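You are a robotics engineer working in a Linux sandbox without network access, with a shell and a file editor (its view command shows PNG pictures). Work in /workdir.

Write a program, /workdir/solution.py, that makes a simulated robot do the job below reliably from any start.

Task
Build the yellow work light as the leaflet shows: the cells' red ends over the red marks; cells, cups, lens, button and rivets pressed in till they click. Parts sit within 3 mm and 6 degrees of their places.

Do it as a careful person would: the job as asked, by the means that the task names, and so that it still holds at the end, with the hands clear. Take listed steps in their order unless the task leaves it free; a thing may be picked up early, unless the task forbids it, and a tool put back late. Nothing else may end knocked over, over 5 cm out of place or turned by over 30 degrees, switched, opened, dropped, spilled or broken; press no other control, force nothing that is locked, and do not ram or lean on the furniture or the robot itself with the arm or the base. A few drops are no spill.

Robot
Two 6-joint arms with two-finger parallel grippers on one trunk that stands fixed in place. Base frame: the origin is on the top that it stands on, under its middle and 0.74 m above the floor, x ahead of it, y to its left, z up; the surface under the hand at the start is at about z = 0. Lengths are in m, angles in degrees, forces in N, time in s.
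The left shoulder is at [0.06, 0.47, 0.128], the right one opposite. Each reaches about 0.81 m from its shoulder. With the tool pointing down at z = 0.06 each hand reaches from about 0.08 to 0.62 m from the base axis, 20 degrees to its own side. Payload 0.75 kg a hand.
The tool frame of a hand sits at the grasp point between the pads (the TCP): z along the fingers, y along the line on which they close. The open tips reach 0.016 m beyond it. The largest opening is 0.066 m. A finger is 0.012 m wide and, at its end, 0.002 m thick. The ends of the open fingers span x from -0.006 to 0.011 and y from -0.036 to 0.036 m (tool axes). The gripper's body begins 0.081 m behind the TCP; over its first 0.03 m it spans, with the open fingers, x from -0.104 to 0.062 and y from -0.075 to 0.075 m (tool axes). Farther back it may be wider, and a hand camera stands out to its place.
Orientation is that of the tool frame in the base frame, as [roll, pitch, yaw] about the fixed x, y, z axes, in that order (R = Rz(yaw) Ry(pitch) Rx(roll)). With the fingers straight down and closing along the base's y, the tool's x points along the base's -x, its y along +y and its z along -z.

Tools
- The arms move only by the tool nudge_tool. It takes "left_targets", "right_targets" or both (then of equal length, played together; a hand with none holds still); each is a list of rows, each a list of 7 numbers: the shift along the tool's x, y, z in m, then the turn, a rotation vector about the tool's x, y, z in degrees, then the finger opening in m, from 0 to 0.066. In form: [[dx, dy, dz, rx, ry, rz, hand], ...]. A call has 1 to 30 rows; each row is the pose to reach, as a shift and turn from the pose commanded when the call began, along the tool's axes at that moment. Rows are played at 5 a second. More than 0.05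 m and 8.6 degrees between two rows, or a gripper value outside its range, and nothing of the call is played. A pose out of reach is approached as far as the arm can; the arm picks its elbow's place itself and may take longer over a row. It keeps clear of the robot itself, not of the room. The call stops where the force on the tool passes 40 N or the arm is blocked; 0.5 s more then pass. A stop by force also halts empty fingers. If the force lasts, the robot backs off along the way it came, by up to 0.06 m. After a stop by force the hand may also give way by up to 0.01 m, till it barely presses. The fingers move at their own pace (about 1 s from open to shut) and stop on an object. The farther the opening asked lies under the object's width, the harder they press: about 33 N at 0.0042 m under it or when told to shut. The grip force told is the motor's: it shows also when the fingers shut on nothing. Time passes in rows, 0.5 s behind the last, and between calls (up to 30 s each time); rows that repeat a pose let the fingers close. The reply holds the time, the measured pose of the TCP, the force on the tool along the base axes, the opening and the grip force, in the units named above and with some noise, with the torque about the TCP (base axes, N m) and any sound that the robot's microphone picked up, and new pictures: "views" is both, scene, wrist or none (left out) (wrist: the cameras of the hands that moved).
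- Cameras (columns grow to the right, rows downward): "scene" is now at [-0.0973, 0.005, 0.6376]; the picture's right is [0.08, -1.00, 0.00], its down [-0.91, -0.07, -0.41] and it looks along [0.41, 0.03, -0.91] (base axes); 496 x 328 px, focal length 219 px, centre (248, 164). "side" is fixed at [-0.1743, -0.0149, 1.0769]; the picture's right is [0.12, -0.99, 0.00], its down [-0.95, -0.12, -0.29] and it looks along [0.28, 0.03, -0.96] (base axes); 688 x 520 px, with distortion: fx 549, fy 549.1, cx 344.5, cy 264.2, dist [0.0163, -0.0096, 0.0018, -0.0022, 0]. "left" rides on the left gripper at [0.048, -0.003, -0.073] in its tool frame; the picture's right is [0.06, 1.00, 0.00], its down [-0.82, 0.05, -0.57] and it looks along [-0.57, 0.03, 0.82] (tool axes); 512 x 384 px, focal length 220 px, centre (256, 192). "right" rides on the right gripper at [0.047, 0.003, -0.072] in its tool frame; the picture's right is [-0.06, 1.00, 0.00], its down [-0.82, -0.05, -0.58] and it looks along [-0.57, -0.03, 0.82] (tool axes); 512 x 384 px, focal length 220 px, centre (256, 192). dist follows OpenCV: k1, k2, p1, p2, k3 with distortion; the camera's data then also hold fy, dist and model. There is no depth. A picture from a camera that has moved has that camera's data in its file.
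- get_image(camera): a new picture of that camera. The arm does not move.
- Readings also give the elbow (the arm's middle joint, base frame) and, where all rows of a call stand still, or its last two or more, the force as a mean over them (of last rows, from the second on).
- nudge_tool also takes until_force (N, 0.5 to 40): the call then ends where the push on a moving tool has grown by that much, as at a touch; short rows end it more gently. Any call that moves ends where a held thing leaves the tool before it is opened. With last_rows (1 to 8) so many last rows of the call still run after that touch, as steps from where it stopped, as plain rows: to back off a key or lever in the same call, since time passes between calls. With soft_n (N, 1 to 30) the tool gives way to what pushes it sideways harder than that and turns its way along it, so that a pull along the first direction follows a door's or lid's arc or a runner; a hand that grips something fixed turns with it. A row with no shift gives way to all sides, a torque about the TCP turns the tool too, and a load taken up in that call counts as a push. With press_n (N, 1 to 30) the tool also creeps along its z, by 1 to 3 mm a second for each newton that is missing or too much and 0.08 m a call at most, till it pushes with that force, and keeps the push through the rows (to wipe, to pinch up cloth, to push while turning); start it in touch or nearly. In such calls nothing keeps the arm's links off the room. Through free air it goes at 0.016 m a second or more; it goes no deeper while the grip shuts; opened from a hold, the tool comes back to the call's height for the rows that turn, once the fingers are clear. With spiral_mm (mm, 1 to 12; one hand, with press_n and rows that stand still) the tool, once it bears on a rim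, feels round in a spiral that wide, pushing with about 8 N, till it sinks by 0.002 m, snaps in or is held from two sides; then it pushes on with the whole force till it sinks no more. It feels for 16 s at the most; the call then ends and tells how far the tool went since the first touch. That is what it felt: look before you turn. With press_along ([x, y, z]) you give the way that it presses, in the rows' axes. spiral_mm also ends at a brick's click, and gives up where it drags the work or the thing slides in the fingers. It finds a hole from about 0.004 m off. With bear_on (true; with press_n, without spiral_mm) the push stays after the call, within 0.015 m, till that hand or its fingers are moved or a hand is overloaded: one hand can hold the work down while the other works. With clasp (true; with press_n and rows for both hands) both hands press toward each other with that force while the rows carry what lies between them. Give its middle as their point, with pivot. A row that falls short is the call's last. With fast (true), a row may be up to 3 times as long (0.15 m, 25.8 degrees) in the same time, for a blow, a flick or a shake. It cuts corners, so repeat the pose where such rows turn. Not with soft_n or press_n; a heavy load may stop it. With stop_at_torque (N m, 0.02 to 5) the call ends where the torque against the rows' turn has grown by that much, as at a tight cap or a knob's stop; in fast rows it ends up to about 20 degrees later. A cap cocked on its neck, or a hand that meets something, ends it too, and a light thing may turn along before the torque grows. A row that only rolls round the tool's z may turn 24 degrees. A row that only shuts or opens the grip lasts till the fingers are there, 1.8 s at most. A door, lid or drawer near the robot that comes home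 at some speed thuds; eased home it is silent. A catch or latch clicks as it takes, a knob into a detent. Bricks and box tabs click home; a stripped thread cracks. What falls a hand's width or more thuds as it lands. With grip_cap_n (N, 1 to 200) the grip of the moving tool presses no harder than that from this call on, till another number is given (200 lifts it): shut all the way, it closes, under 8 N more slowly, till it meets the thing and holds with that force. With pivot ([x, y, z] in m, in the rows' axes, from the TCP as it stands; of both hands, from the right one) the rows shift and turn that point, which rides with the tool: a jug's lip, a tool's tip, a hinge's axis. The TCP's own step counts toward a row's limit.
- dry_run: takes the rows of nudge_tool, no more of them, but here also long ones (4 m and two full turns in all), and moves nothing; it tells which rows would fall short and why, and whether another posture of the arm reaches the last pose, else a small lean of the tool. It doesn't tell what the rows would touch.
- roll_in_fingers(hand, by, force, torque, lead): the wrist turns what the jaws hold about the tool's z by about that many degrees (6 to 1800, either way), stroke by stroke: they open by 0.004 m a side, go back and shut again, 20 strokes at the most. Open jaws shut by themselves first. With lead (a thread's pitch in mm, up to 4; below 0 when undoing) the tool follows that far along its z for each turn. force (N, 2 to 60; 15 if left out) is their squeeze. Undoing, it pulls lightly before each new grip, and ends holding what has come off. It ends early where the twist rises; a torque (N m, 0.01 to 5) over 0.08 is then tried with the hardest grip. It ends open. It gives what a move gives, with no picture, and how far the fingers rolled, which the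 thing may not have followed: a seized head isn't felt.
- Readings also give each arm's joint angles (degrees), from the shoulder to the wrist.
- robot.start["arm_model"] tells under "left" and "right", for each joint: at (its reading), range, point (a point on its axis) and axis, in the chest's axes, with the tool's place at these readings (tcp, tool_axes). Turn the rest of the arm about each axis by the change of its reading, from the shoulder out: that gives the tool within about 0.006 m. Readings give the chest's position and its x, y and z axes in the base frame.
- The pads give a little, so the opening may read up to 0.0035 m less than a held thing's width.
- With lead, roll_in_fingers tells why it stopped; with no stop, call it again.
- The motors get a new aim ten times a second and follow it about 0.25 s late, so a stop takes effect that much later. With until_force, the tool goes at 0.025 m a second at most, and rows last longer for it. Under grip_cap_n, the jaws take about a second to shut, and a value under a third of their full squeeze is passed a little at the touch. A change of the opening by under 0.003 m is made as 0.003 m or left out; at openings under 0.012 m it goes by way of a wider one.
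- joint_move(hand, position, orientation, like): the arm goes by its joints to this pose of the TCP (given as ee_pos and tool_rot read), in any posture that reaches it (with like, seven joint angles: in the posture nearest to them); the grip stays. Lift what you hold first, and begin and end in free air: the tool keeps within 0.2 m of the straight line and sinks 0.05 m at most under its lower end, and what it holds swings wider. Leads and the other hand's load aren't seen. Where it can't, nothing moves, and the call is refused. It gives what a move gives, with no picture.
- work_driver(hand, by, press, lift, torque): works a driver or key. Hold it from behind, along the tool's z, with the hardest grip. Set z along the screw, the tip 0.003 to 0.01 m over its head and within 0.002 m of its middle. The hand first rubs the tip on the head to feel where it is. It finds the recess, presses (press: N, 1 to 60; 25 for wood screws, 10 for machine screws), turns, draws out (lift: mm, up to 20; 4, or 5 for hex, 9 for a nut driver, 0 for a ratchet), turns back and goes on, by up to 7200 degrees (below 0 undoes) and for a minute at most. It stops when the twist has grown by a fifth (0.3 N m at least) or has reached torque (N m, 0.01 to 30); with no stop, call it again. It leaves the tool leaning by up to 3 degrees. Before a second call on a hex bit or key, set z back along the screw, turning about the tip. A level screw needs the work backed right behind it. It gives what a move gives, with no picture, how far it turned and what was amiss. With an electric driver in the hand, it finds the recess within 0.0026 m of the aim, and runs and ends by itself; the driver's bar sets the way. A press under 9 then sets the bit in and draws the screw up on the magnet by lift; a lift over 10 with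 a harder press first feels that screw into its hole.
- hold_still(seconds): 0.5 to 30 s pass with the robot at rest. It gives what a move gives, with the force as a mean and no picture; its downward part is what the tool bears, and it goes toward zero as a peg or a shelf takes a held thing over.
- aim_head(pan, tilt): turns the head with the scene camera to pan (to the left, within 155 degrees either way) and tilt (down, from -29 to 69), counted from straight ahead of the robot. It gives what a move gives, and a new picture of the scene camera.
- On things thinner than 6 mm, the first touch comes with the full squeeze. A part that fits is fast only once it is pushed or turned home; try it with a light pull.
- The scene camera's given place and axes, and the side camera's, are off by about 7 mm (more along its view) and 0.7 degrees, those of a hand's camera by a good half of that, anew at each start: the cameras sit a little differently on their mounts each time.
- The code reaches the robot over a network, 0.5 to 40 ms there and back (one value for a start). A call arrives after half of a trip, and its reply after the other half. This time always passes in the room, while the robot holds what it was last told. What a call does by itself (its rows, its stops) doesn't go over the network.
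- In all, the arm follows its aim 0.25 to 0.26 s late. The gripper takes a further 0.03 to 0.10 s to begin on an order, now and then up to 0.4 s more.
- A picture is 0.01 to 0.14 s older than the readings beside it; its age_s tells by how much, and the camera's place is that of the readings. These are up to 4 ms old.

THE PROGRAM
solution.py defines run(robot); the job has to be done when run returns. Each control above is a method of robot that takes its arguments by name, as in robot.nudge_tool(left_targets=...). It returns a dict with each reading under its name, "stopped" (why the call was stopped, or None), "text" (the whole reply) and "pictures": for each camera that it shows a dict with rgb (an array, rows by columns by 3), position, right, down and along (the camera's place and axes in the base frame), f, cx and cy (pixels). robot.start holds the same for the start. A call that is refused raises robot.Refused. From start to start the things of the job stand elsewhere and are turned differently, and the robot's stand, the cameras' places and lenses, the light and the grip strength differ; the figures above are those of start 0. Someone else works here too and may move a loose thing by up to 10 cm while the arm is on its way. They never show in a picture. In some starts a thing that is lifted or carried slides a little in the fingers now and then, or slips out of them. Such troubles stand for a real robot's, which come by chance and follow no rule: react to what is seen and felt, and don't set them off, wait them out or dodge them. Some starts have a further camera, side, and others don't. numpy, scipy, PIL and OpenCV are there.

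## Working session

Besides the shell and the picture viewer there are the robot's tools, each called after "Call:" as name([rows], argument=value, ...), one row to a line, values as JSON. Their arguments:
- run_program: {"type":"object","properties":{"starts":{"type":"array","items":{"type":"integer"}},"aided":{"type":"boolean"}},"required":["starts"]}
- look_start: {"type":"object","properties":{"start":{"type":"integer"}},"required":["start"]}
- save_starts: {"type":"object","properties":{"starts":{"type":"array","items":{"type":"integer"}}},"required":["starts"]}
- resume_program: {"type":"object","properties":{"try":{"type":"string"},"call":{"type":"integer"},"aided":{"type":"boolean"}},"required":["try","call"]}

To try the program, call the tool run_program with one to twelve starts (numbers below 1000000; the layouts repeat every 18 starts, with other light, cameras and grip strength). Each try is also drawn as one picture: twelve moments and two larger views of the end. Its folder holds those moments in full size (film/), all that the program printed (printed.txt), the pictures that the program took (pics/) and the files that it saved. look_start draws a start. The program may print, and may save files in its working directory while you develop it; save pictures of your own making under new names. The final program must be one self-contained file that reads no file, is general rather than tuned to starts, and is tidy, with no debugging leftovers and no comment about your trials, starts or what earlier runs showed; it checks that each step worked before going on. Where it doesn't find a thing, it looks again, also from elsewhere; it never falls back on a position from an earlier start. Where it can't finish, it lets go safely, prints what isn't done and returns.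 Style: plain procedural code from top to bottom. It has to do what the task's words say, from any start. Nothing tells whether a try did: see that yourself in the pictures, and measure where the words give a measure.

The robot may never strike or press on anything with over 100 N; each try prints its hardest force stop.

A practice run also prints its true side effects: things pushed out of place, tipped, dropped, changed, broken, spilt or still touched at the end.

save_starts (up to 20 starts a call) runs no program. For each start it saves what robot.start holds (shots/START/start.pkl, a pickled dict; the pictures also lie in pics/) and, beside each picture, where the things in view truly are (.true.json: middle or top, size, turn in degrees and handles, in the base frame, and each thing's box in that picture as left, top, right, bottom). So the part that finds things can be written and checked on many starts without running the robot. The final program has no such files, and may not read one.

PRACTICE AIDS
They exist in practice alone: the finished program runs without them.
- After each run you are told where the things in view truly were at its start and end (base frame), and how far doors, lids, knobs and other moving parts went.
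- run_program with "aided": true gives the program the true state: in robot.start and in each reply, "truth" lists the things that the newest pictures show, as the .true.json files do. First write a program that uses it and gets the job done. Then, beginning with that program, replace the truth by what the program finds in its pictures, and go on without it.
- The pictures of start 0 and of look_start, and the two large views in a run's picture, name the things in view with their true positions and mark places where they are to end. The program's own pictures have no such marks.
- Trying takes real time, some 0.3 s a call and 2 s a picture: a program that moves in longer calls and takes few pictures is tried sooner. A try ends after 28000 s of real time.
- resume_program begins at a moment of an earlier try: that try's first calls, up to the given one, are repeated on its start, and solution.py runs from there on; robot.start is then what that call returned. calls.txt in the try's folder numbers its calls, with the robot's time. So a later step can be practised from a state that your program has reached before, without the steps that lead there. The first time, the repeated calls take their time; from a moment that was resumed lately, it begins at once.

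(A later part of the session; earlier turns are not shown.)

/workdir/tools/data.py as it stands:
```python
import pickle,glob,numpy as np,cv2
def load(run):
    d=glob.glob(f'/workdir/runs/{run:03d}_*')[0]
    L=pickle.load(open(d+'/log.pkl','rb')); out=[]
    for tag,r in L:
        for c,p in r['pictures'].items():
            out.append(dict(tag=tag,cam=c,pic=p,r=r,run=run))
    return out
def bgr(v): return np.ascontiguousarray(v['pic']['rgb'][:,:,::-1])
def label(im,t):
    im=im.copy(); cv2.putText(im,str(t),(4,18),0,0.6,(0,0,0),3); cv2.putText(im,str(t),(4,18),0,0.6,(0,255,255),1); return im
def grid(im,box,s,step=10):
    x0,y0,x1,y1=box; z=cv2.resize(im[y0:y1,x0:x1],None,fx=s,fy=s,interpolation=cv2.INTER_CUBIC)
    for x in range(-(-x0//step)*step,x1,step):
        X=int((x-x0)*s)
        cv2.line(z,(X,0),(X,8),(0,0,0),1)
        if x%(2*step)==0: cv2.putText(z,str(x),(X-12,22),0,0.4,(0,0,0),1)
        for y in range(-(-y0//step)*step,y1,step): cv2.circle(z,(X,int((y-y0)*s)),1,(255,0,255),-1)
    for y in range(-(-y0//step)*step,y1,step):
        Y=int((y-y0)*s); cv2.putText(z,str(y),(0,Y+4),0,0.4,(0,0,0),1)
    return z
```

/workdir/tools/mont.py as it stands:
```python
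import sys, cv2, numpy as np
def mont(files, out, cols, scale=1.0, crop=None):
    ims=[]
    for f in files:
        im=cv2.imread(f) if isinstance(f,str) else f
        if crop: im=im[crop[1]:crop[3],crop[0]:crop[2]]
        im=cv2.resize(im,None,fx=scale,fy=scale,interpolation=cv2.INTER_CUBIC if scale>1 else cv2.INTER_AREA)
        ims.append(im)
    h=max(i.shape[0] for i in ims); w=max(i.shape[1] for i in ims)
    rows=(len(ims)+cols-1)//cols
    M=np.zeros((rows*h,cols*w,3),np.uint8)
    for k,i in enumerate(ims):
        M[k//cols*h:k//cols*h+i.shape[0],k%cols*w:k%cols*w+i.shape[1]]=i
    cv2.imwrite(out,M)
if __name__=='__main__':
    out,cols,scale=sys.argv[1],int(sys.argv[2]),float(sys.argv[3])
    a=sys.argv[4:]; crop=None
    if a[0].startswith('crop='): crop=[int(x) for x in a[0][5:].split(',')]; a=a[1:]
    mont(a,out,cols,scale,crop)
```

```bash
cd /workdir && cat /tmp/mock.txt | cut -c1-330; sed 's/  */ /g; s/\[ /[/g' runs/016_start23/trace.txt | grep -E "STEP|sink|press|feel|TEXT|DONE|TROUBLE|tamp" | cut -c1-210 | sed -n '/STEP 2/,/STEP 11/p'
```

```text
2 sim950 cpu60 [238. -36.  15.] views51 strL7 bacL2 views52 celL2 celL2 swiL1 strR1 cupL1 cupR1 cupR1 cupR2 froR1 lenL8 butL4 rivL2 rivL3 rivR12 rivL2 rivR14 [Trying again: no clear way] rivR14 [Trying again: no clear way] rivR14 [Trying again: no clear way] rivR14 [Trying again: no clear way] rivR14 [Trying again: no clear way]
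3 sim839 cpu20 [238. -36.  15.] views55 cupL7 bacL3 views52 celL2 celL2 swiL2 strR2 cupR1 cupR1 cupL1 cupL1 froR2 lenR8 butR5 rivL2 rivR13 [Trying again: no clear way] rivR13 [Trying again: no clear way] rivR13 [Trying again: no clear way] rivR13 [Trying again: no clear way] rivR13 [Trying again: no clear way] rivR13 [Trying aga
4 sim857 cpu19 [238. -36.  15.] views55 bacL4 views52 celL2 celL3 swiL1 strR1 cupR1 cupL1 cupL1 cupR1 froR1 lenL8 butL5 rivL3 rivL2 rivR12 rivR13 rivL9 rivL9 [The work light is built.]
6 sim835 cpu29 [238.  36. 165.] views37 bacL1 views37 celL1 celL3 swiL1 strR1 cupR1 cupR1 cupL1 cupR1 froR1 lenL10 butL5 rivL15 rivL2 rivR14 rivL3 rivL9 rivL16 [The work light is built.]
7 sim882 cpu21 [250. 156. 165.] views55 bacL1 views5 celL2 celL2 swiL3 strR2 strL2 cupL0 cupL0 cupL1 cupL1 froR2 froL1 lenL8 butL5 rivL17 rivL2 rivL14 rivL4 rivL11 rivR9 [The work light is built.]
8 sim799 cpu17 [238.  36. -15.] views51 bacR2 views52 celL2 celL3 swiR1 strR5 cupR1 cupR1 cupR1 cupL3 froR2 lenR8 butL4 rivL15 rivL10 rivL12 rivL3 rivR10 [The work light is built.]
9 sim784 cpu21 [186. -89. -84.] views56 views26 celL3 celL3 swiR4 strR1 cupR0 cupR0 cupR1 cupR1 froR2 lenL8 butR5 rivL1 rivL9 rivR2 rivL10 rivR9 rivL9 [The work light is built.]
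10 sim798 cpu15 [238. -36.  15.] views41 celR2 bacR1 views37 celL3 celR3 swiL3 strR1 cupR1 cupR1 cupR1 cupR1 froR1 lenL8 butL5 rivR14 rivL16 rivR11 rivL9 [The work light is built.]
11 sim885 cpu18 [250.  24. -15.] views41 cupR2 rivR5 bacR2 views48 celL2 celL3 swiL1 strR1 cupR1 cupR1 cupL1 cupR1 froR1 lenL9 butL4 rivL14 rivL10 rivL2 rivL9 rivR3 rivR10 [The work light is built.]
12 sim834 cpu33 [238. -36.  15.] views57 strL7 bacL3 views52 celL2 celL3 swiL2 strR2 cupR1 cupL1 cupL1 cupR3 froR1 lenL8 butL4 rivL3 rivR13 [Trying again: no clear way] rivR13 [Trying again: no clear way] rivR13 [Trying again: no clear way] rivR13 [Trying again: no clear way] rivR13 [Trying again: no clear way] rivR13 [Trying ag
13 sim641 cpu16 [238.  36. -15.] views55 lenL3 bacL2 views37 celL10 celL3 swiL1 strR1 cupR1 cupL1 cupR4 cupR1 froR1 lenL8 butL4 rivL13 [Trying again: no clear way] [Trying again: no clear way] [Trying again: no clear way] [Trying again: no clear way] [Trying again: no clear way] [Trying again: no clear way] [Trying again: no cle
15 sim858 cpu29 [226. -24.  30.] views43 cupL5 bacL1 views50 celL3 celL2 swiR1 strR1 cupR2 cupR1 cupR1 cupR0 froR1 lenR9 butL5 rivL17 rivL4 rivR12 [Trying again: no clear way] rivR12 [Trying again: no clear way] rivR12 [Trying again: no clear way] rivR12 [Trying again: no clear way] rivR12 [Trying again: no clear way] rivR12 [Tr
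16 sim814 cpu17 [238.  36. -15.] views54 bacL1 views37 celL2 celL5 swiL1 strR1 cupR1 cupR1 cupR1 cupL1 froR1 lenR10 butL4 rivL13 rivL9 rivL9 rivR13 rivL10 [The work light is built.]
17 sim771 cpu12 [ 226.  -24. -150.] views51 bacR1 views40 celL7 celL3 swiL1 strR1 cupR0 cupR0 cupL1 cupR1 froR1 lenL8 butL7 rivL10 rivL9 rivL14 rivR11 [The work light is built.]
133 246 STEP 2 switch
146 268 sink -1.0,-0.7,19.1/5 -0.9,-0.6,13.0/4 0.0,-0.2,7.1/5 -0.2,-0.3,1.1/5 -0.7,-0.1,-0.2/5 miss [-0.7 -0.1 -0.2 -0.3 0.2 0.1]
160 296 sink -0.4,-1.2,6.1/8 0.2,-3.0,6.1/14 miss [0.2 -3. 6.1 -0.7 -0.2 -0. ]
170 312 sink 0.5,-0.0,4.8/9 0.2,-0.4,-0.1/10 miss [0.2 -0.4 -0.1 0.1 0.2 -0.1]
174 317 DONE switch by hand [-0.3 -0. -2. ] back [0.235, -0.02, 0.022] -151.0 | board[73.9 1.3 34. ] y-180 t0; cell[-58.7 -0.6 14. ] y0 t2; cell[13.9 0.3 13. ] y0 t4
174 317 STEP 3 strip
188 346 sink -0.8,0.0,10.6/4 -0.7,-0.5,3.6/4 -0.7,-0.6,-0.6/4 miss [-0.7 -0.6 -0.6 -0.3 -0.2 0. ]
204 372 sink -0.4,0.1,6.7/4 -0.4,0.6,2.4/8 -0.4,0.8,2.3/10 miss [-0.4 0.8 2.3 -0. 0.1 0. ]
208 376 DONE strip by hand [0.1 -0.6 0.1] back [0.235, -0.02, 0.022] -150.0 | board[76.3 2.1 37. ] y-175 t10; strip[-17.5 -0.3 25. ] y0 t0; cell[-58.7 0.4 14. ] y-1 t2; cell[13.9 0.1 13. ] y0 t4
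208 376 STEP 4 cup
217 392 sink 0.6,0.1,12.0/5 -0.1,-0.1,6.3/6 -0.2,0.5,0.3/5 miss [-0.2 0.5 0.3 0. 0.2 0. ]
232 418 sink -0.2,0.6,5.1/5 -0.0,1.5,4.2/13 0.1,1.6,4.1/14 miss [0.1 1.6 4.1 0.3 -0.5 -0.1]
242 434 sink -0.1,-0.8,3.9/4 0.1,-0.4,3.8/8 miss [0.1 -0.4 3.8 -0.1 -0.1 -0.1]
246 439 TEXT heard: snap
247 440 press -0.1,0.3,-0.3/12 -0.2,0.2,-0.4/18 -0.5,-0.2,-0.5/21 -0.1,0.0,-1.9/29 -0.5,-0.4,-1.9/4
251 445 DONE cup by hand [0.4 0. -0.4] back [0.235, -0.02, 0.022] -150.0 | board[75.4 2.6 37. ] y-175 t10; strip[-17. 0.6 25. ] y0 t0; cell[-59.2 -0.5 14. ] y0 t2; cell[13.9 0.1 13. ] y0 t4; cup[-68.1 0.1 36. ]
251 445 STEP 5 cup
263 463 sink 0.1,-0.2,11.5/5 0.3,0.3,7.0/6 0.1,-0.5,0.8/5 0.1,-0.8,-1.2/3 miss [0.1 -0.8 -1.2 -0.2 0.1 -0. ]
275 482 sink -0.3,0.2,3.5/11 -0.2,0.4,3.5/13 miss [-0.2 0.4 3.5 0.3 -0. -0.1]
277 485 TEXT heard: snap
278 486 press 0.0,0.0,-0.1/13 -0.0,-0.1,-0.8/21 -0.7,-1.3,-0.9/3
282 491 DONE cup by hand [0.8 -0.1 0.3] back [0.235, -0.019, 0.022] -150.0 | strip[-16.5 1.4 25. ] y0 t0; cell[-59.5 0.9 14. ] y0 t2; cell[13.9 0.1 13. ] y0 t4; cup[-34. 1.1 36. ] y95 t0; cup[-67.6 0.9 36. ] y-
282 491 STEP 6 cup
293 507 sink 0.6,0.3,11.5/4 -0.4,0.8,5.3/4 -0.2,0.8,0.2/4 miss [-0.2 0.8 0.2 -0. -0.1 -0. ]
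304 524 sink -0.0,0.2,3.4/10 0.0,0.7,3.2/16 miss [0. 0.7 3.2 0. -0.2 -0.1]
306 526 TEXT heard: snap
307 527 press 0.1,0.0,-0.1/14 -0.1,-0.1,-1.0/18 -0.0,-0.2,-1.0/8
311 532 DONE cup by hand [0.1 -0.1 -0.1] back [0.235, -0.019, 0.022] -150.0 | cell[-59.5 0.9 14. ] y0 t2; cell[13.9 0.1 13. ] y0 t4; cup[-34.5 0.3 36. ] y95 t0; cup[-67.6 0.9 36. ] y-114 t0; cup[0. 0. 36.] y14 
311 532 STEP 7 cup
321 552 sink -0.1,0.1,9.6/4 0.6,0.4,4.7/6 -0.2,-0.2,-1.5/4 miss [-0.2 -0.2 -1.5 -0.3 0. 0. ]
336 582 sink 0.4,-0.0,5.2/6 0.3,0.6,4.6/14 miss [0.3 0.6 4.6 0.2 -0.2 0.1]
347 601 sink -0.2,1.2,5.3/12 -0.1,1.5,5.3/16 miss [-0.1 1.5 5.3 0.3 -0.2 0.2]
348 618 TEXT the right tool went since the first touch: [-0.0023, -0.0008, 0.0]
348 618 feel moved [-2.4 -1. 0. -0.7 -0.5 0.1] F [0.9 -2.1 10.1]
359 634 sink 0.0,1.7,8.7/13 miss [0. 1.7 8.7 0.2 -0.3 -0.2]
368 649 sink 0.1,-0.4,7.7/14 miss [0.1 -0.4 7.7 0.2 -0.4 -0.2]
369 666 TEXT the right tool went since the first touch: [0.0002, 0.0021, -0.0024]
369 666 feel moved [0.3 2.1 -2.5 0.1 -0. 0.2] F [0. -1.3 9.8]
372 669 TEXT heard: snap
373 670 press -0.1,-0.2,-0.2/15 -0.1,-0.4,-0.3/18 0.2,-0.4,-0.8/23 0.2,-0.4,-0.8/5
377 675 DONE cup by hand [-1.2 -0.1 2.4] back [0.229, -0.023, 0.022] -150.0 | cell[13.9 0.1 13. ] y0 t5; cup[-33.6 -0.2 36. ] y96 t0; cup[34.5 -0.3 36. ] y-53 t0; cup[-67.2 -0.4 36. ] y-114 t0; cup[0. 0. 36.] y
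377 675 STEP 8 front
390 697 sink -0.3,0.7,19.9/4 -0.1,1.0,13.2/4 -0.6,0.7,7.1/5 -0.1,1.1,1.5/5 0.1,1.1,0.3/4 miss [0.1 1.1 0.3 -0. -0.3 0.2]
411 729 sink -0.9,-0.4,31.5/4 -0.6,0.2,25.9/5 -0.5,0.2,20.3/6 -0.4,-0.0,14.5/4 -0.6,-0.4,8.8/4 -0.3,0.5,2.8/4 -0.4,0.1,1.8/7 -0.5,0.4,1.8/11 miss [-0.5 0.4 1.8 -0.2 0.1 0.3]
415 734 DONE front by hand [0.3 -0.3 -0.4] back [0.228, -0.023, 0.022] -150.0 | cell[13.9 0.1 13. ] y0 t5; cup[-34.5 0.3 36. ] y96 t0; cup[33.6 0.2 36. ] y-53 t0; cup[-68.1 0.1 36. ] y-114 t0; cup[0. 0. 36.] y1
415 734 STEP 9 lens
426 760 sink 0.3,-0.0,9.9/4 -0.4,0.6,3.4/4 0.1,-0.0,0.2/4 miss [0.1 -0. 0.2 0. -0.1 -0.1]
432 767 TEXT stopped in row 7 (left hand): the held thing left the tool; the commanded pose is now the measured one
432 767 TROUBLE Trying again: stopped in row 7 (left hand): the held thing left the tool; the commanded pose is now the measured one
435 772 STEP 9 lens
446 792 sink 0.3,0.6,8.9/2 0.7,0.1,3.8/3 0.7,0.2,0.0/4 miss [0.7 0.2 0. -0. -0.1 0. ]
461 818 sink 0.4,-0.6,4.8/11 0.5,-1.0,4.8/14 miss [0.5 -1. 4.8 -0.3 0. -0. ]
472 837 sink -0.3,-1.0,5.6/12 0.3,-2.3,5.7/16 miss [0.3 -2.3 5.7 -0.5 -0.2 -0.3]
473 854 TEXT the left tool went since the first touch: [0.0016, 0.0002, -0.0009]
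473 854 feel moved [1.7 0. -1. -0.5 -0.3 2.6] F [0.1 0.3 9.1]
485 872 sink 0.6,0.0,5.6/13 0.7,-0.1,5.5/16 miss [0.7 -0.1 5.5 -0.5 0.1 -0.2]
495 889 sink 0.1,0.1,5.5/11 0.1,-0.1,5.4/16 miss [0.1 -0.1 5.4 -0.2 -0.2 -0.2]
496 905 TEXT the left tool went since the first touch: [0.0008, 0.0019, -0.0001]
496 905 feel moved [0.9 2.1 0.1 -0. 0.2 0.5] F [-0.5 1.6 9.3]
501 911 press -0.1,-0.0,0.1/18 -0.1,-0.1,0.0/22 -0.3,-0.0,-0.1/26 -0.4,-0.0,-0.2/32 -0.4,-0.1,0.2/7
514 931 sink 2.1,0.7,5.7/11 2.3,0.1,5.8/16 miss [2.3 0.1 5.8 -0.3 -0. -0.1]
519 937 press 0.0,-0.0,-0.1/16 0.0,0.1,-0.2/22 -0.0,0.0,-0.3/27 -0.0,0.1,-0.3/31 -0.1,0.0,0.0/10
530 956 sink -0.2,-0.4,3.9/12 -0.1,-0.6,3.9/15 miss [-0.1 -0.6 3.9 -0.1 0.3 0.1]
533 959 TEXT heard: snap
534 960 press -0.1,0.2,-0.1/13 -0.0,0.2,-0.4/20 -0.6,0.5,-1.2/26 -0.7,0.7,-1.0/2
538 965 DONE lens by hand [0.7 0.5 0.9] back [0.226, -0.023, 0.022] -150.0 | cup[-33.6 -0.2 36. ] y95 t0; cup[34.5 -0.3 36. ] y-54 t0; cup[-66.7 0.4 36. ] y-114 t0; cup[0.9 -0.5 36. ] y14 t0; lens[-17. 0.6 51. 
538 965 STEP 10 button
547 984 sink -0.3,0.3,9.5/5 0.7,0.4,2.9/5 -0.1,0.9,0.2/3 miss [-0.1 0.9 0.2 0. 0. 0.1]
564 1014 sink -0.1,-1.0,10.9/9 -0.1,-1.8,10.5/14 miss [-0.1 -1.8 10.5 -0.3 0. 0.1]
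578 1037 sink 0.3,-0.2,9.9/3 0.5,-0.7,7.1/9 0.0,-1.0,6.2/11 0.1,-1.1,2.8/13 0.0,-1.3,2.8/11 miss [0. -1.3 2.8 -0.3 0.1 -0.1]
580 1039 TEXT heard: snap
581 1040 press -0.0,-0.0,-0.0/12 -0.4,0.6,-0.9/20 -0.4,0.6,-0.8/10
585 1045 DONE button by hand [0.6 -0.3 0. ] back [0.226, -0.024, 0.022] -150.0 | cup[34.5 -0.3 36. ] y-54 t0; cup[-67.2 -0.4 36. ] y-114 t0; cup[0. 0. 36.] y15 t0; lens[-17. 0.6 51. ] y0 t0; button[74.4 0.9 49.
585 1045 STEP 11 rivet
```

```bash
cd /workdir && cat > tools/tr.sh <<'EOF'
#!/bin/bash
# tr.sh RUN START FROM TO [pattern] [width]
sed 's/  */ /g; s/\[ /[/g; s/ \]/]/g; s/-0\. /0 /g; s/0\. /0 /g; s/ [0-9.]*s$//; s/ miss \[.*//' /workdir/runs/$(printf %03d $1)_start$2/trace.txt | awk -v a=$3 -v b=$4 '$1+0>=a && $1+0<=b' | grep -E "${5:-.}" | cut -c1-${6:-170}
EOF
chmod +x tools/tr.sh; tools/tr.sh 16 23 585 790 "STEP|sink|press|feel|TEXT|DONE|TROUBLE|tamp|plan|hold|grip" 190; echo; tools/tr.sh 16 32 130 200
```

```text
585 1045 DONE button by hand [0.6 -0.3 0.] back [0.226, -0.024, 0.022] -150.0 | cup[34.5 -0.3 36.] y-54 t0; cup[-67.2 -0.4 36.] y-114 t0; cup[0 0 36.] y15 t0; lens[-17. 0.6 51.] y0 t0; butto
585 1045 STEP 11 rivet
587 1049 plan rivet cost inf
587 1049 plan rivet cost 2.1 left open 23.2 tool [120.9 280.9 17.8 -180 0 105.5] -> [170 176.5 17.8 180 0 90.]
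595 1066 sink -0.3,-0.7,14.3/5 -0.2,-1.0,8.1/4 0.0,-0.6,2.2/5 -0.1,-0.7,0.3/6
596 1067 grip 10.9 32.9
598 1069 hold True step [-0.5 0 0.2 0 0.1 0.] open 10.9
600 1073 hold True step [0.1 0 0.2 0 -0.2 0.] open 10.9
603 1078 sink -0.2,0.7,1.3/11 -0.1,0.4,1.3/15
607 1084 STEP 11 rivet
609 1086 plan rivet cost 10.6 left open 23.2 tool [171.7 187.9 17.4 -180 -20 -90.] -> [309.4 48. 63.2 179.6 69.7 44.8]
617 1104 sink 0.4,0.3,12.7/5 0.7,0.2,6.8/6 0.4,0.5,0.3/5
618 1105 grip 10.8 32.9
620 1106 hold True step [-0.3 0.2 -0.3 0 0.2 -0.1] open 10.8
626 1121 hold False step [0 0 0 0 0 -0.] open 10.8
632 1132 sink 0.4,0.4,8.7/4 0.8,0.5,5.6/7 1.1,0.3,5.5/12
638 1141 hold False step [0 0 0 0 0 -0.] open 10.8
643 1150 sink 0.6,0.7,7.1/4 0.9,0.8,1.2/4 0.6,1.1,-0.2/4
647 1155 tamp back [0.226, -0.025, 0.022] -150.0 | cup[-68.1 0.1 36.] y-114 t0; cup[0 0 36.] y14 t0; lens[-17.5 -0.3 51.] y0 t0; button[73.9 0 49.] y-171 t0; rivet[-95.7 -19.8 47.] y-150 t0
655 1170 sink -0.0,0.8,9.6/4 0.7,0.3,8.2/12 1.0,0.0,8.0/15
657 1172 TEXT heard: snap
658 1173 press 0.2,0.3,-0.1/16 -0.3,0.4,-1.2/20 -0.5,0.4,-0.9/2
660 1176 DONE rivet by hand [0.1 -0.7 4.] back [0.226, -0.025, 0.022] -150.0 | cup[-68.1 0.1 36.] y-114 t0; cup[0 0 36.] y14 t0; lens[-17. 0.6 51.] y0 t0; button[74.4 0.9 49.] y-171 t0; rive
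660 1176 STEP 12 rivet
664 1181 plan rivet cost 12.5 left open 23.2 tool [90.6 83. 19.6 -180 39. -67.5] -> [329.6 17.7 60 179.4 -50.9 -134.5]
672 1198 sink -0.6,-0.3,10.9/4 -0.1,0.6,4.0/3 -0.2,0.1,0.4/4
673 1200 grip 10.9 32.8
675 1202 hold True step [-0.2 0 0.1 0 0.3 0.] open 10.9
683 1219 hold True step [0.2 0 0 0 -0.1 0.] open 10.9
689 1230 sink 0.4,0.6,7.7/4 1.1,0.3,2.1/4 1.2,0.7,0.3/4
693 1235 tamp back [0.226, -0.024, 0.022] -150.0 | cup[0 0 36.] y15 t0; lens[-16.1 0.1 51.] y0 t0; button[74.4 0.9 49.] y-171 t0; rivet[-95.2 19.2 47.] y-163 t0; rivet[-95.2 -18.9 46.] y-150
700 1249 sink 0.0,0.3,10.8/4 0.2,-0.1,7.2/10 0.3,-0.5,6.9/14
701 1250 TEXT heard: snap
702 1251 press -0.3,0.5,-0.8/17 -0.3,0.6,-0.7/3
704 1254 DONE rivet by hand [-0.5 0.2 3.9] back [0.226, -0.025, 0.022] -150.0 | cup[0 0 36.] y14 t0; lens[-16.6 -0.8 51.] y0 t0; button[73.9 0 49.] y-171 t0; rivet[-96.5 18.8 46.] y-163 t0; 
704 1254 STEP 13 rivet
708 1260 plan rivet cost 9.3 left open 23.2 tool [429.5 204.6 17.3 -180 -20 29.7] -> [137.4 -43.7 63.7 -179.8 70.3 75.4]
715 1274 sink 0.0,-0.2,11.8/4 -0.3,0.9,5.4/4 0.4,0.6,0.2/4
716 1275 grip 10.8 33.0
718 1276 hold True step [0.2 0.1 0.1 0 0.1 -0.1] open 10.8
723 1287 hold False step [0 0 0 0 0 -0.] open 10.8
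729 1298 sink 0.8,0.7,7.9/4 0.7,0.2,5.6/10 0.9,-0.7,5.6/12
735 1307 hold False step [0 0 0 0 0 -0.] open 10.8
739 1314 sink 0.5,0.0,9.2/7 0.4,-1.0,9.1/10
740 1317 TEXT the left tool went since the first touch: [-0.0008, 0.0017, -0.0103] | stopped in row 2 (left hand): it sank and bears again, or is held from two sides; the commanded pose is n
740 1317 feel moved [-0.9 1.9 -10.4 -0.3 0.2 -0.1] F [-0.6 2.2 8.3]
744 1322 tamp back [0.225, -0.024, 0.022] -150.0 | lens[-17. 0.6 51.] y0 t0; button[74.4 0.9 49.] y-171 t0; rivet[-96. 19.7 46.] y-163 t0; rivet[95.7 -18.3 47.] y-149 t0; rivet[-96.1 -18.4 4
753 1338 sink 0.9,-1.1,8.9/9 0.9,-1.6,8.7/14
754 1339 TEXT heard: snap
755 1340 press -0.5,0.4,-1.1/12 -0.5,0.4,-1.1/10
757 1343 DONE rivet by hand [1. -0.5 2.6] back [0.225, -0.024, 0.022] -150.0 | lens[-17. 0.6 51.] y0 t0; button[74.4 0.9 49.] y-171 t0; rivet[-96. 19.7 46.] y-163 t0; rivet[95.7 -18.3 46.] y
757 1343 STEP 14 rivet
759 1347 plan rivet cost 11.6 left open 23.2 tool [420.5 159.7 16.4 180 -30 -77.1] -> [144.8 -88.1 64.3 178.8 59.5 178.8]
768 1366 sink -0.8,0.5,12.2/3 -1.4,0.6,5.9/3 -0.2,-0.1,1.2/4 -0.6,1.1,-0.8/3
769 1367 grip 10.9 33.2
771 1369 hold True step [0.1 0.2 -0.4 0 -0.2 -0.1] open 10.9
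779 1380 hold False step [0 0 0 0 0 -0.] open 10.9
784 1384 sink 27.1,12.5,48.4/1

132 256 TEXT heard: snap
132 256 sink 0.6,-0.6,16.2/5 -0.8,-1.2,9.4/4 -0.8,-0.5,6.0/11 -0.9,-0.7,2.4/11 -0.9,-0.3,0.6/9
136 262 track [0 -1. 0.3 0.1 0 -0.3]
136 262 DONE cell by hand [0.8 1.7 -1.7] back [0.235, 0.036, 0.022] 165.0 | cell[-58.9 -0.3 14.] y0 t1; cell[14.3 0.7 14.] y0 t1
136 262 STEP 2 switch
138 264 reset left [-2 -24 6 -1 -18 -12]
142 276 fit switch r28 s0.93 n139 step [-2.9 -1.5 0.2 -0.1 0 95.3] at [432.1 -72.4 0.2 95.3]
142 276 fit rivet r28 s0.79 n22 step [0 -12.7 17.5 -38.7 0 -0.] at [411.5 54.4 0 -38.7]
142 276 inspect switch True
142 276 plan switch cost 1.0 right open 27 tool [431.7 -68.9 23.2 -179.9 0 -84.7] -> [162. 59.7 45. 179.9 0.1 -14.9]
145 282 fit switch r9 s0.87 n102 step [0 -0.3 -0.6 0 -0.1 -0.] at [432.4 -72.4 -0.4 95.2]
146 284 align 1 from [-3.5 -3.2 -11. -1.1 1. 0.1] to [0.5 0.9 0.7 0.2 0 0.2] trim [13 -33 -28 -15 3 33]
150 289 sink -0.5,-0.5,18.4/4 -0.6,-0.6,12.8/5 -0.4,-0.3,7.7/5 -1.3,-0.5,-0.1/3
151 291 grip 14.7 33.2
153 292 hold True step [-0.4 0 0.7 -0.1 0 0.] open 14.7
155 294 reset right [-2 -43 -5 7 -2 -5]
156 298 TEXT stopped in row 14 (right hand): the held thing left the tool; the commanded pose is now the measured one
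156 298 TROUBLE Trying again: stopped in row 14 (right hand): the held thing left the tool; the commanded pose is now the measured one
159 302 STEP 2 switch
161 304 reset right [0 -34 -20 -9 5 -4]
165 315 fit switch r28 s0.19 n35 step [5.5 -17.2 0.5 1.8 0.7 6.2] at [154.3 76.2 52.6 170.1]
165 315 fit strip r28 s0.85 n95 step [3.4 2.6 0.1 0 0.1 179.4] at [70.3 -85.8 0.1 -174.6]
165 315 fit switch r28 s0.19 n35 step [5.5 -17.2 0.5 1.8 0.7 6.2] at [154.3 76.2 52.6 170.1]
167 318 fit switch r28 s0.25 n35 step [4.4 -18. 1.2 0.3 0.5 7.3] at [155.6 76.8 53.3 171.2]
167 318 fit switch r28 s0.25 n35 step [4.4 -18. 1.2 0.3 0.5 7.3] at [155.6 76.8 53.3 171.2]
167 318 inspect switch False
167 318 STEP 2 switch
169 324 stock leaf [502.8 3.4 0.] back(237,40) front(432,-371) stand(226,285) strip(70,-86) lens(335,-147) button(283,163) cup(192,-112) cup(275,-317) cup(218,-361) cup(2
171 329 fit switch r28 s0.11 n16 step [-9.7 -5.3 0 0 0 -7.] at [58.8 115.1 0 -7.]
171 329 fit switch r28 s0.11 n16 step [-9.7 -5.3 0 0 0 -7.] at [58.8 115.1 0 -7.]
173 332 fit switch r28 s0.12 n15 step [-1.2 0 0 0 0 82.3] at [67.3 120.3 0 82.3]
173 332 fit switch r28 s0.12 n15 step [-1.2 0 0 0 0 82.3] at [67.3 120.3 0 82.3]
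173 332 inspect switch False
173 332 STEP 2 switch
175 338 stock leaf [502.8 3.4 0.] back(237,40) front(432,-371) stand(226,285) strip(70,-86) lens(335,-147) button(283,163) cup(192,-112) cup(275,-317) cup(218,-361) cup(2
177 343 fit switch r28 s0.13 n20 step [18.7 4.3 0 0 0 79.8] at [111.3 92.6 0 79.8]
177 343 fit switch r28 s0.13 n20 step [18.7 4.3 0 0 0 79.8] at [111.3 92.6 0 79.8]
179 346 fit switch r28 s0.15 n17 step [18.8 5.2 0 0 0 75.2] at [111.4 93.5 0 75.2]
179 346 fit switch r28 s0.15 n17 step [18.8 5.2 0 0 0 75.2] at [111.4 93.5 0 75.2]
179 346 inspect switch False
179 346 STEP 2 switch
181 351 stock leaf [502.8 3.4 0.] back(237,40) front(432,-371) stand(226,285) strip(70,-86) lens(335,-147) button(283,163) cup(192,-112) cup(275,-317) cup(218,-361) cup(2
183 357 fit switch r28 s0.07 n11 step [2.2 24.3 0 0 0 170.1] at [62.7 116.6 0 170.1]
183 357 fit switch r28 s0.07 n11 step [2.2 24.3 0 0 0 170.1] at [62.7 116.6 0 170.1]
185 360 fit switch r28 s0.12 n14 step [-25.8 3.4 0 0 0 -2.7] at [34.7 95.7 0 -2.7]
185 360 fit switch r28 s0.12 n14 step [-25.8 3.4 0 0 0 -2.7] at [34.7 95.7 0 -2.7]
185 360 inspect switch False
185 360 STEP 2 switch
187 366 stock leaf [502.8 3.4 0.] back(237,40) front(432,-371) stand(226,285) strip(70,-86) lens(335,-147) button(283,163) cup(192,-112) cup(275,-317) cup(218,-361) cup(2
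189 371 fit switch r28 s0.21 n18 step [31.6 -20.7 0 0 0 -6.7] at [136.3 99.7 0 -6.7]
189 371 fit switch r28 s0.21 n18 step [31.6 -20.7 0 0 0 -6.7] at [136.3 99.7 0 -6.7]
191 374 fit switch r28 s0.28 n21 step [31.9 -19.6 0 0 0 -9.3] at [136.6 100.8 0 -9.3]
191 374 fit switch r28 s0.28 n21 step [31.9 -19.6 0 0 0 -9.3] at [136.6 100.8 0 -9.3]
191 374 inspect switch False
191 374 STEP 2 switch
193 380 stock leaf [502.8 3.4 0.] back(237,40) front(432,-371) stand(226,285) strip(70,-86) lens(335,-147) button(283,163) cup(192,-112) cup(275,-317) cup(218,-361) cup(2
195 384 fit switch r28 s0.12 n12 step [-1.5 -26. 0 0 0 87.6] at [253.6 80.3 0 87.6]
195 384 fit switch r28 s0.12 n12 step [-1.5 -26. 0 0 0 87.6] at [253.6 80.3 0 87.6]
195 384 fit rivet r28 s0.93 n36 step [0 -10.6 13.8 -36.1 0 -0.] at [318.4 144. 0 -36.1]
197 388 fit switch r28 s0.11 n11 step [-20.4 -15.1 0 0 0 -3.9] at [234.7 91.2 0 -3.9]
197 388 fit switch r28 s0.11 n11 step [-20.4 -15.1 0 0 0 -3.9] at [234.7 91.2 0 -3.9]
197 388 fit button r28 s0.90 n28 step [-6. -2.6 -0.2 0.1 0 -0.] at [276.6 160.5 -0.2 -0.]
197 388 inspect switch False
198 392 RESULT Not done: switch, strip, cup, cup, cup, cup, front, lens, button, rivet, rivet, rivet, rivet
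198 392 END cpu 22
```

```bash
cd /workdir && H=384 python3 tools/snap.py 16 32 1 153 165 167 177 189 195 && ls runs/016_start32/film && tools/tr.sh 16 23 771 790
```

```text
00_0s.png
01_28s.png
02_57s.png
03_75s.png
04_96s.png
05_122s.png
06_153s.png
07_190s.png
08_239s.png
09_282s.png
10_337s.png
11_392s.png
771 1369 hold True step [0.1 0.2 -0.4 0 -0.2 -0.1] open 10.9
774 1375 fit back r10 s0.73 n173 step [0.3 0.1 0.2 0.8 0.2 0.2] at [228.2 -23.5 -0.6 -150.]
776 1377 reset left [1 -38 0 20 -23 -20]
779 1380 hold False step [0 0 0 0 0 -0.] open 10.9
779 1380 track [-0.1 0.1 -0.1 -0.1 -0.1 -0.1]
783 1383 align 4 from [25.7 13.4 34.1 3.9 4.1 2.] to [25.7 13.6 33.8 4. 4.1 2.] trim [-1189 1231 721 1304 -948 -3009]
784 1384 sink 27.1,12.5,48.4/1
784 1384 CRASH ^^^^^
784 1384 END cpu 40
```

View /workdir/v/a.png

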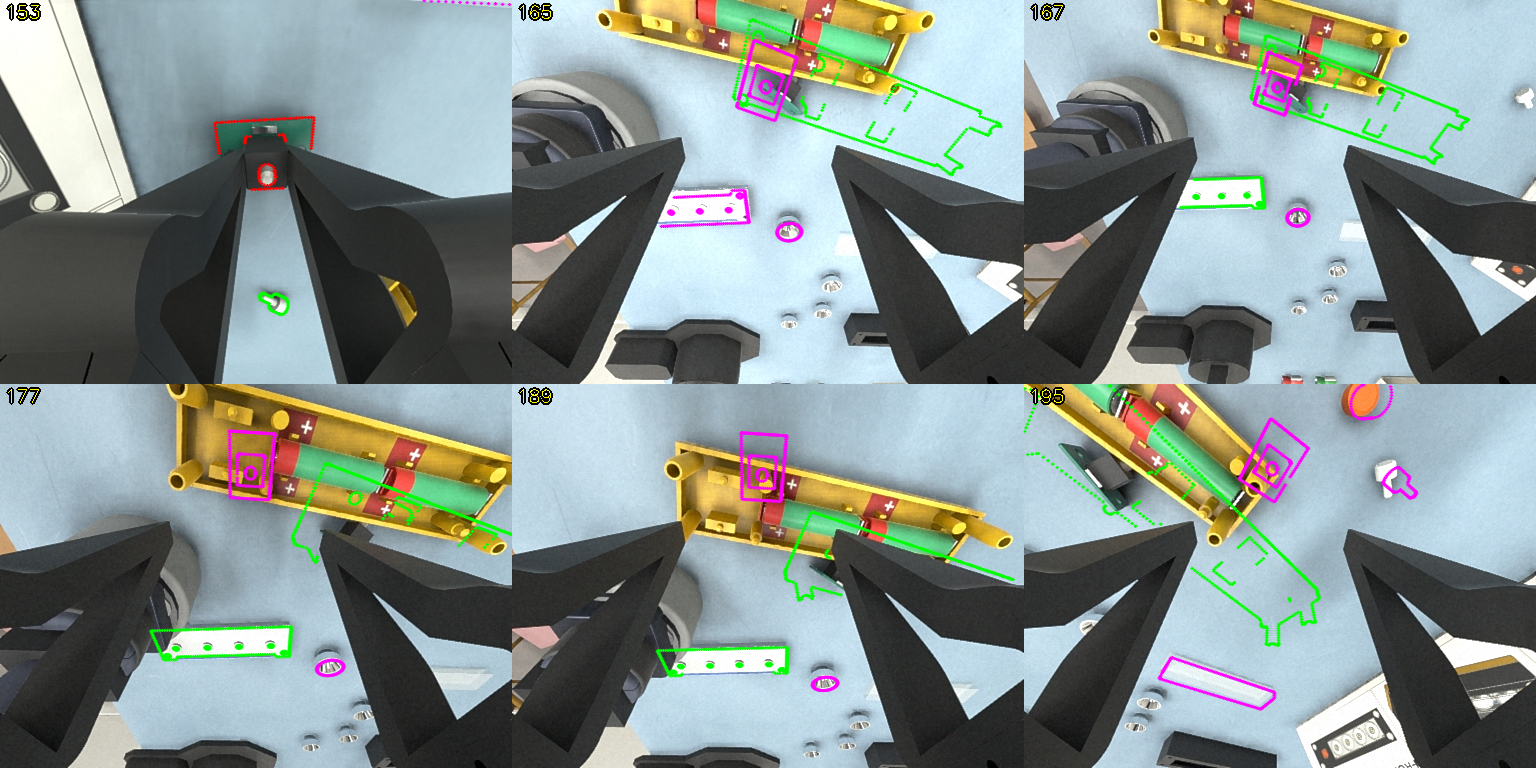

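```bash
cd /workdir && tools/tr.sh 16 18 85 300 "STEP|sink|press|feel|TEXT|DONE|TROUBLE|tamp|fit cup" 140 | tail -42 | grep -v "^2[0-3]. .*sink.*/5 .*/[45]$"; echo; tools/tr.sh 16 35 60 900 "STEP|press|feel|TEXT|DONE|TROUBLE|tamp" 130
```

```text
 96 188 TEXT heard: snap
 96 188 sink 0.1,-0.6,16.0/4 0.3,-0.3,9.1/4 -0.2,-0.3,6.1/10 -0.3,0.0,2.1/8
100 192 DONE cell by hand [-0.8 -2. -0.] back [0.247, -0.039, 0.022] 13.0 | cell[-58.7 -0.8 14.] y1 t1
100 192 STEP 1 cell
113 214 sink 0.2,-1.0,19.2/5 0.0,-0.9,13.4/4 -0.1,-0.2,7.8/5 0.1,-0.3,1.7/5 -0.1,-0.4,0.4/4
126 235 sink 0.2,0.0,12.1/4 0.1,0.1,8.0/5 0.1,-0.2,5.9/12 0.1,-0.3,5.6/15
127 236 TEXT heard: snap
128 237 press -0.3,0.7,-5.0/7 -0.2,0.6,-5.2/9
132 242 DONE cell by hand [0 0.2 -1.7] back [0.246, -0.036, 0.022] 14.0 | cell[14.6 0.5 13.] y0 t9; cell[-58.7 0.2 14.] y0 t1
132 242 STEP 2 switch
145 264 sink -0.2,0.0,20.3/6 0.3,1.2,14.0/5 0.6,0.5,8.4/6 0.4,0.3,1.8/5 0.3,0.7,0.1/4
160 289 sink -0.0,0.8,2.9/5 0.2,0.3,1.3/4 0.2,0.1,1.1/12
164 295 DONE switch by hand [0.2 0.5 -0.9] back [0.246, -0.036, 0.022] 14.0 | board[74.2 0 34.] y-180 t0; cell[14.6 0.5 13.] y0 t9; cell[-58
164 295 STEP 3 strip
176 319 sink 0.3,-0.4,13.1/6 0.1,-0.2,7.0/5 -0.4,-0.4,0.7/6
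191 346 sink -0.2,0.9,10.0/6 0.5,0.9,9.2/14 0.6,1.1,8.8/14
205 368 sink 0.1,-0.1,7.1/4 -0.3,-0.0,2.4/7 -0.2,0.1,2.3/14
209 372 DONE strip by hand [-0.4 -0.6 0.4] back [0.242, -0.046, 0.022] 16.0 | board[74. 0.6 34.] y-180 t0; strip[-16.8 -0.4 25.] y0 t0; cell
209 372 STEP 4 cup
211 376 fit cup r28 s0.82 n43 step [-0.4 -9.9 -0.2 0 0 -0.] at [185.6 -350.5 -0.2 0.]
214 383 fit cup r9 s0.83 n52 step [-0.3 0.1 -0.2 0 0 -0.] at [185.3 -350.4 -0.4 -0.]
218 389 sink -0.4,-0.0,12.2/6 -0.8,-0.1,6.0/6 -0.4,0.2,0.3/5
231 412 sink 0.4,0.4,4.2/9 0.4,1.5,4.0/15
233 414 TEXT heard: snap
234 415 press -0.1,0.1,-0.0/15 -0.1,-0.5,-0.9/18 -0.0,-0.6,-0.8/4
238 420 DONE cup by hand [0.3 0.9 0.7] back [0.242, -0.046, 0.022] 16.0 | board[74. 0.6 34.] y-180 t0; strip[-16.8 -0.4 25.] y0 t0; cell[14.
238 420 STEP 5 cup
240 424 fit cup r28 s0.77 n42 step [-5.2 -9. 0.1 0 0 -0.] at [43.5 -256.2 0.1 0.]
243 430 fit cup r9 s0.89 n56 step [-0.3 -0.2 0.2 0 0 -0.] at [43.2 -256.3 0.3 0.]
247 437 sink -0.0,-0.4,13.1/5 -0.3,-0.0,6.3/6 -0.3,0.0,0.7/5
259 457 sink -0.1,-0.2,3.3/5 0.2,0.6,3.1/10
264 462 press -0.1,-0.1,-0.1/12 -0.1,0.0,-0.2/21 -0.2,0.0,-0.3/24 -0.4,-0.4,-1.7/28 -0.2,-0.8,-1.4/8
268 467 tamp back [0.242, -0.046, 0.022] 16.0 | strip[-16.8 -0.4 25.] y0 t0; cell[14.6 0 13.] y0 t9; cell[-58.2 0.1 14.] y0 t1; cup[-67.7 -0
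274 478 sink -0.4,1.5,11.5/8 -0.3,1.9,11.3/19
279 483 TEXT stopped in row 3 (right hand): the force on the tool passed its limit at 40 N (the readings are from after the stop); the comma
280 484 press -0.1,-0.0,0.0/15 -0.4,-1.5,-2.2/21 -0.5,-1.8,-2.5/28 -0.5,-2.0,-2.7/29 -0.5,-2.3,-1.0/2 -0.4,-2.0,-0.5/4
282 487 STEP 5 cup
286 493 fit cup r28 s0.72 n26 step [-0.2 -0.4 0.9 0 -0.1 -0.] at [200.6 -52.5 28.5 76.7]
291 507 fit cup r9 s0.45 n23 step [-3.8 -3.4 -2.1 2.1 -0.4 0.] at [203. -57. 26.4 76.7]
291 507 TROUBLE Trying again: the cup has moved
293 509 STEP 5 cup
296 519 fit cup r28 s0.80 n29 step [1. 0.2 0.5 0.1 -0.1 -0.] at [200.7 -51.5 29. 76.7]

 75 153 STEP 0 cell
 81 168 TROUBLE Trying again: the cell has moved
 83 170 STEP 0 cell
116 225 TEXT heard: snap
120 230 DONE cell by hand [0.2 0.6 1.6] back [0.212, -0.022, 0.022] -149.0 | cell[-58.7 1.4 14.] y-1 t100
120 230 STEP 1 cell
150 283 TEXT heard: snap
154 288 DONE cell by hand [-0.2 1.2 -1.1] back [0.211, -0.022, 0.022] -150.0 | cell[-60 0 14.] y0 t99; cell[13.9 0.1 14.] y0 t9
154 288 STEP 2 switch
184 338 DONE switch by hand [0.4 -0.5 -1.3] back [0.212, -0.022, 0.022] -150.0 | board[74.8 -0.5 34.] y-180 t0; cell[-58.7 0.4 14.
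184 338 STEP 3 strip
215 394 DONE strip by hand [-0.3 0.3 -0.8] back [0.212, -0.022, 0.022] -150.0 | board[74.8 -0.5 34.] y-180 t0; strip[-16.1 0.1 25.
215 394 STEP 4 cup
242 435 TEXT heard: snap
243 436 press 0.0,-0.2,0.0/13 0.1,-0.2,-0.1/17 -0.3,-0.6,-1.1/27 -0.2,-0.7,-1.0/4
247 441 DONE cup by hand [0.2 -0.3 0.8] back [0.212, -0.022, 0.022] -150.0 | board[73.9 0 34.] y-180 t0; strip[-17.5 -0.3 25.] y0 
247 441 STEP 5 cup
276 488 TEXT heard: snap
277 489 press 0.0,0.0,0.0/12 0.0,-0.4,-1.0/20 0.0,-0.7,-1.0/4
281 494 DONE cup by hand [0.2 0.1 0.5] back [0.212, -0.022, 0.022] -150.0 | strip[-17.5 -0.3 25.] y0 t0; cell[-59.2 -0.5 14.] y0 t
281 494 STEP 6 cup
310 542 TEXT heard: snap
311 543 press -0.1,0.0,-0.0/12 0.0,0.0,-0.1/21 0.2,-0.1,-0.2/22 0.1,0.3,-1.2/28 -0.1,0.2,-1.1/6
315 548 DONE cup by hand [-1.1 0.4 0.6] back [0.212, -0.02, 0.022] -149.0 | cell[-58.3 0 14.] y-1 t99; cell[13.9 -0.2 14.] y0 t9; 
315 548 STEP 7 cup
345 601 TEXT heard: snap
345 601 press 0.0,-0.2,-0.0/10 0.0,-0.3,-0.1/17 0.0,-0.4,-0.2/23 -0.1,-0.4,-0.3/30 0.2,-0.4,-0.8/7
349 605 DONE cup by hand [-0.6 -2.3 0.6] back [0.208, -0.023, 0.022] -148.0 | cell[14.4 0.4 14.] y0 t9; cup[-32.8 0.4 36.] y8 t0; 
349 605 STEP 8 front
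383 666 DONE front by hand [0.1 -0.6 -0.1] back [0.207, -0.024, 0.022] -148.0 | cell[13. 0.1 14.] y0 t9; cup[-34.1 0.1 36.] y8 t0;
383 666 STEP 9 lens
420 752 TEXT the left tool went since the first touch: [0.002, 0.002, 0.0001]
420 752 feel moved [2. 1.9 0.2 -0.2 -0.2 0.3] F [-0.5 -2. 9.9]
445 805 TEXT the left tool went since the first touch: [0.0051, 0.0018, 0.0]
445 805 feel moved [4.6 1.6 0.3 -0.6 0.6 -1.1] F [-2.5 0.2 9.8]
450 811 press 0.2,-0.0,-0.1/19 0.3,-0.0,-0.1/24 0.4,0.1,-0.2/28 0.8,0.4,-0.3/34 0.7,0.2,0.0/7
468 837 press 0.1,0.1,0.0/14 0.0,0.1,-0.1/16 0.0,0.2,-0.1/24 -0.0,0.4,-0.3/30 -0.3,0.5,0.0/6
482 874 TEXT the left tool went since the first touch: [0.0012, 0.0013, 0.0]
482 874 feel moved [0.8 1.3 0 -0.4 0.8 -0.7] F [-1.3 -0.9 9.9]
487 880 press 0.2,0.0,0.0/11 0.4,0.1,-0.1/18 0.5,0.1,-0.2/24 0.7,0.2,-0.1/25 4.1,1.7,-0.1/4
504 904 press -0.1,0.1,-0.1/14 0.0,0.1,-0.2/17 0.0,0.1,-0.2/20 0.1,0.0,-0.3/36 -0.1,-0.1,-0.1/10
505 905 TROUBLE Trying again: the lens does not go in
515 921 STEP 9 lens
558 992 press 0.0,0.1,-0.1/14 0.1,0.1,-0.1/21 0.1,0.1,-0.2/28 0.1,0.2,-0.3/32 0.0,0.2,0.0/8
562 996 tamp back [0.216, -0.026, 0.022] -150.0 | cup[-34.5 0.3 36.] y8 t0; cup[0 0 36.] y121 t0; cup[33.6 0.2 36.] y124 t0; cup[-
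573 1013 TEXT stopped in row 3 (left hand): the force on the tool passed its limit at 45 N (the readings are from after the stop);
574 1014 press 0.1,0.0,0.0/18 0.1,-0.0,-0.1/22 0.1,0.1,-0.1/23 0.2,0.1,-0.1/31 0.0,-0.1,-0.0/3 -0.1,0.2,0.1/-3
576 1017 STEP 9 lens
608 1072 press 0.0,0.0,0.0/16 0.0,0.1,0.0/19 0.0,0.1,0.0/24 0.0,0.2,-0.1/33 0.0,0.1,0.0/4
612 1077 tamp back [0.216, -0.026, 0.022] -150.0 | cup[-34.5 0.3 36.] y8 t0; cup[-0.9 0.5 36.] y120 t0; cup[33.6 0.2 36.] y124 t0;
623 1094 TEXT stopped in row 3 (right hand): the force on the tool passed its limit at 45 N (the readings are from after the stop)
624 1094 press 0.0,-0.1,0.0/16 0.0,0.0,0.0/20 0.0,0.0,0.0/29 0.0,0.0,0.0/31 1.3,-1.0,0.3/2 1.3,-0.8,0.3/-3
626 1098 STEP 9 lens
658 1147 press -0.1,0.0,-0.1/18 -0.1,0.0,-0.2/21 -0.0,0.0,-0.2/22 -0.0,-0.1,-0.2/26 -0.3,-0.7,-0.2/8
662 1152 tamp back [0.217, -0.026, 0.022] -150.0 | cup[-33.6 -0.2 36.] y8 t0; cup[0 0 36.] y120 t0; cup[34.5 -0.3 36.] y124 t0; cu
676 1171 TEXT stopped in row 3 (right hand): the force on the tool passed its limit at 45 N (the readings are from after the stop)
677 1172 press 0.2,0.0,-0.1/16 0.2,0.0,-0.1/20 0.1,0.0,-0.0/29 0.1,0.0,-0.0/36 -0.8,0.3,-0.0/-2 -0.3,-0.5,0.0/0
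679 1175 STEP 9 lens
709 1222 press 0.1,0.0,-0.1/15 0.0,0.0,-0.1/18 0.1,-0.0,-0.2/21 0.1,-0.0,-0.3/34 0.1,-0.0,-0.2/4
713 1226 tamp back [0.217, -0.026, 0.022] -150.0 | cup[-34.1 -1.1 36.] y8 t0; cup[-0.5 -0.9 36.] y120 t0; cup[33.1 -0.6 36.] y124 
726 1247 TEXT stopped in row 3 (right hand): the force on the tool passed its limit at 41 N (the readings are from after the stop)
727 1248 press 0.0,0.0,0.0/14 0.0,0.0,0.0/18 0.0,0.0,-0.1/28 0.0,0.1,-0.1/32 -1.7,1.1,-0.1/-1 -1.2,0.1,0.5/-2
729 1250 STEP 9 lens
762 1302 press 0.0,-0.0,-0.0/15 -0.1,0.1,0.0/16 -0.0,0.1,-0.1/25 -0.0,0.1,-0.1/30 -0.1,-0.5,0.0/3
766 1307 tamp back [0.217, -0.025, 0.022] -150.0 | cup[-33.6 -0.2 36.] y8 t0; cup[0 0 36.] y120 t0; cup[33.6 0.2 36.] y124 t0; cup
779 1325 TEXT stopped in row 3 (right hand): the force on the tool passed its limit at 43 N (the readings are from after the stop)
780 1326 press 0.0,-0.0,-0.1/14 0.1,0.1,-0.1/19 0.1,0.1,-0.1/27 0.1,0.1,-0.1/29 -2.0,0.8,0.2/-1 -0.8,-0.9,0.2/-3
782 1329 STEP 9 lens
813 1377 press 0.0,-0.0,-0.1/13 0.0,-0.1,-0.1/21 -0.0,-0.0,-0.2/22 -0.0,-0.0,-0.3/31 0.1,-0.3,-0.2/3
817 1381 tamp back [0.217, -0.025, 0.022] -150.0 | cup[-34.5 0.3 36.] y8 t0; cup[0 0 36.] y120 t0; cup[33.6 0.2 36.] y124 t0; cup[
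828 1398 TEXT stopped in row 3 (right hand): the force on the tool passed its limit at 42 N (the readings are from after the stop)
829 1399 press 0.0,0.1,0.0/13 0.0,0.1,0.0/17 0.0,0.1,0.0/29 0.0,0.1,0.0/32 -0.6,0.4,-0.1/-2 -0.8,-0.1,-0.2/-0
```

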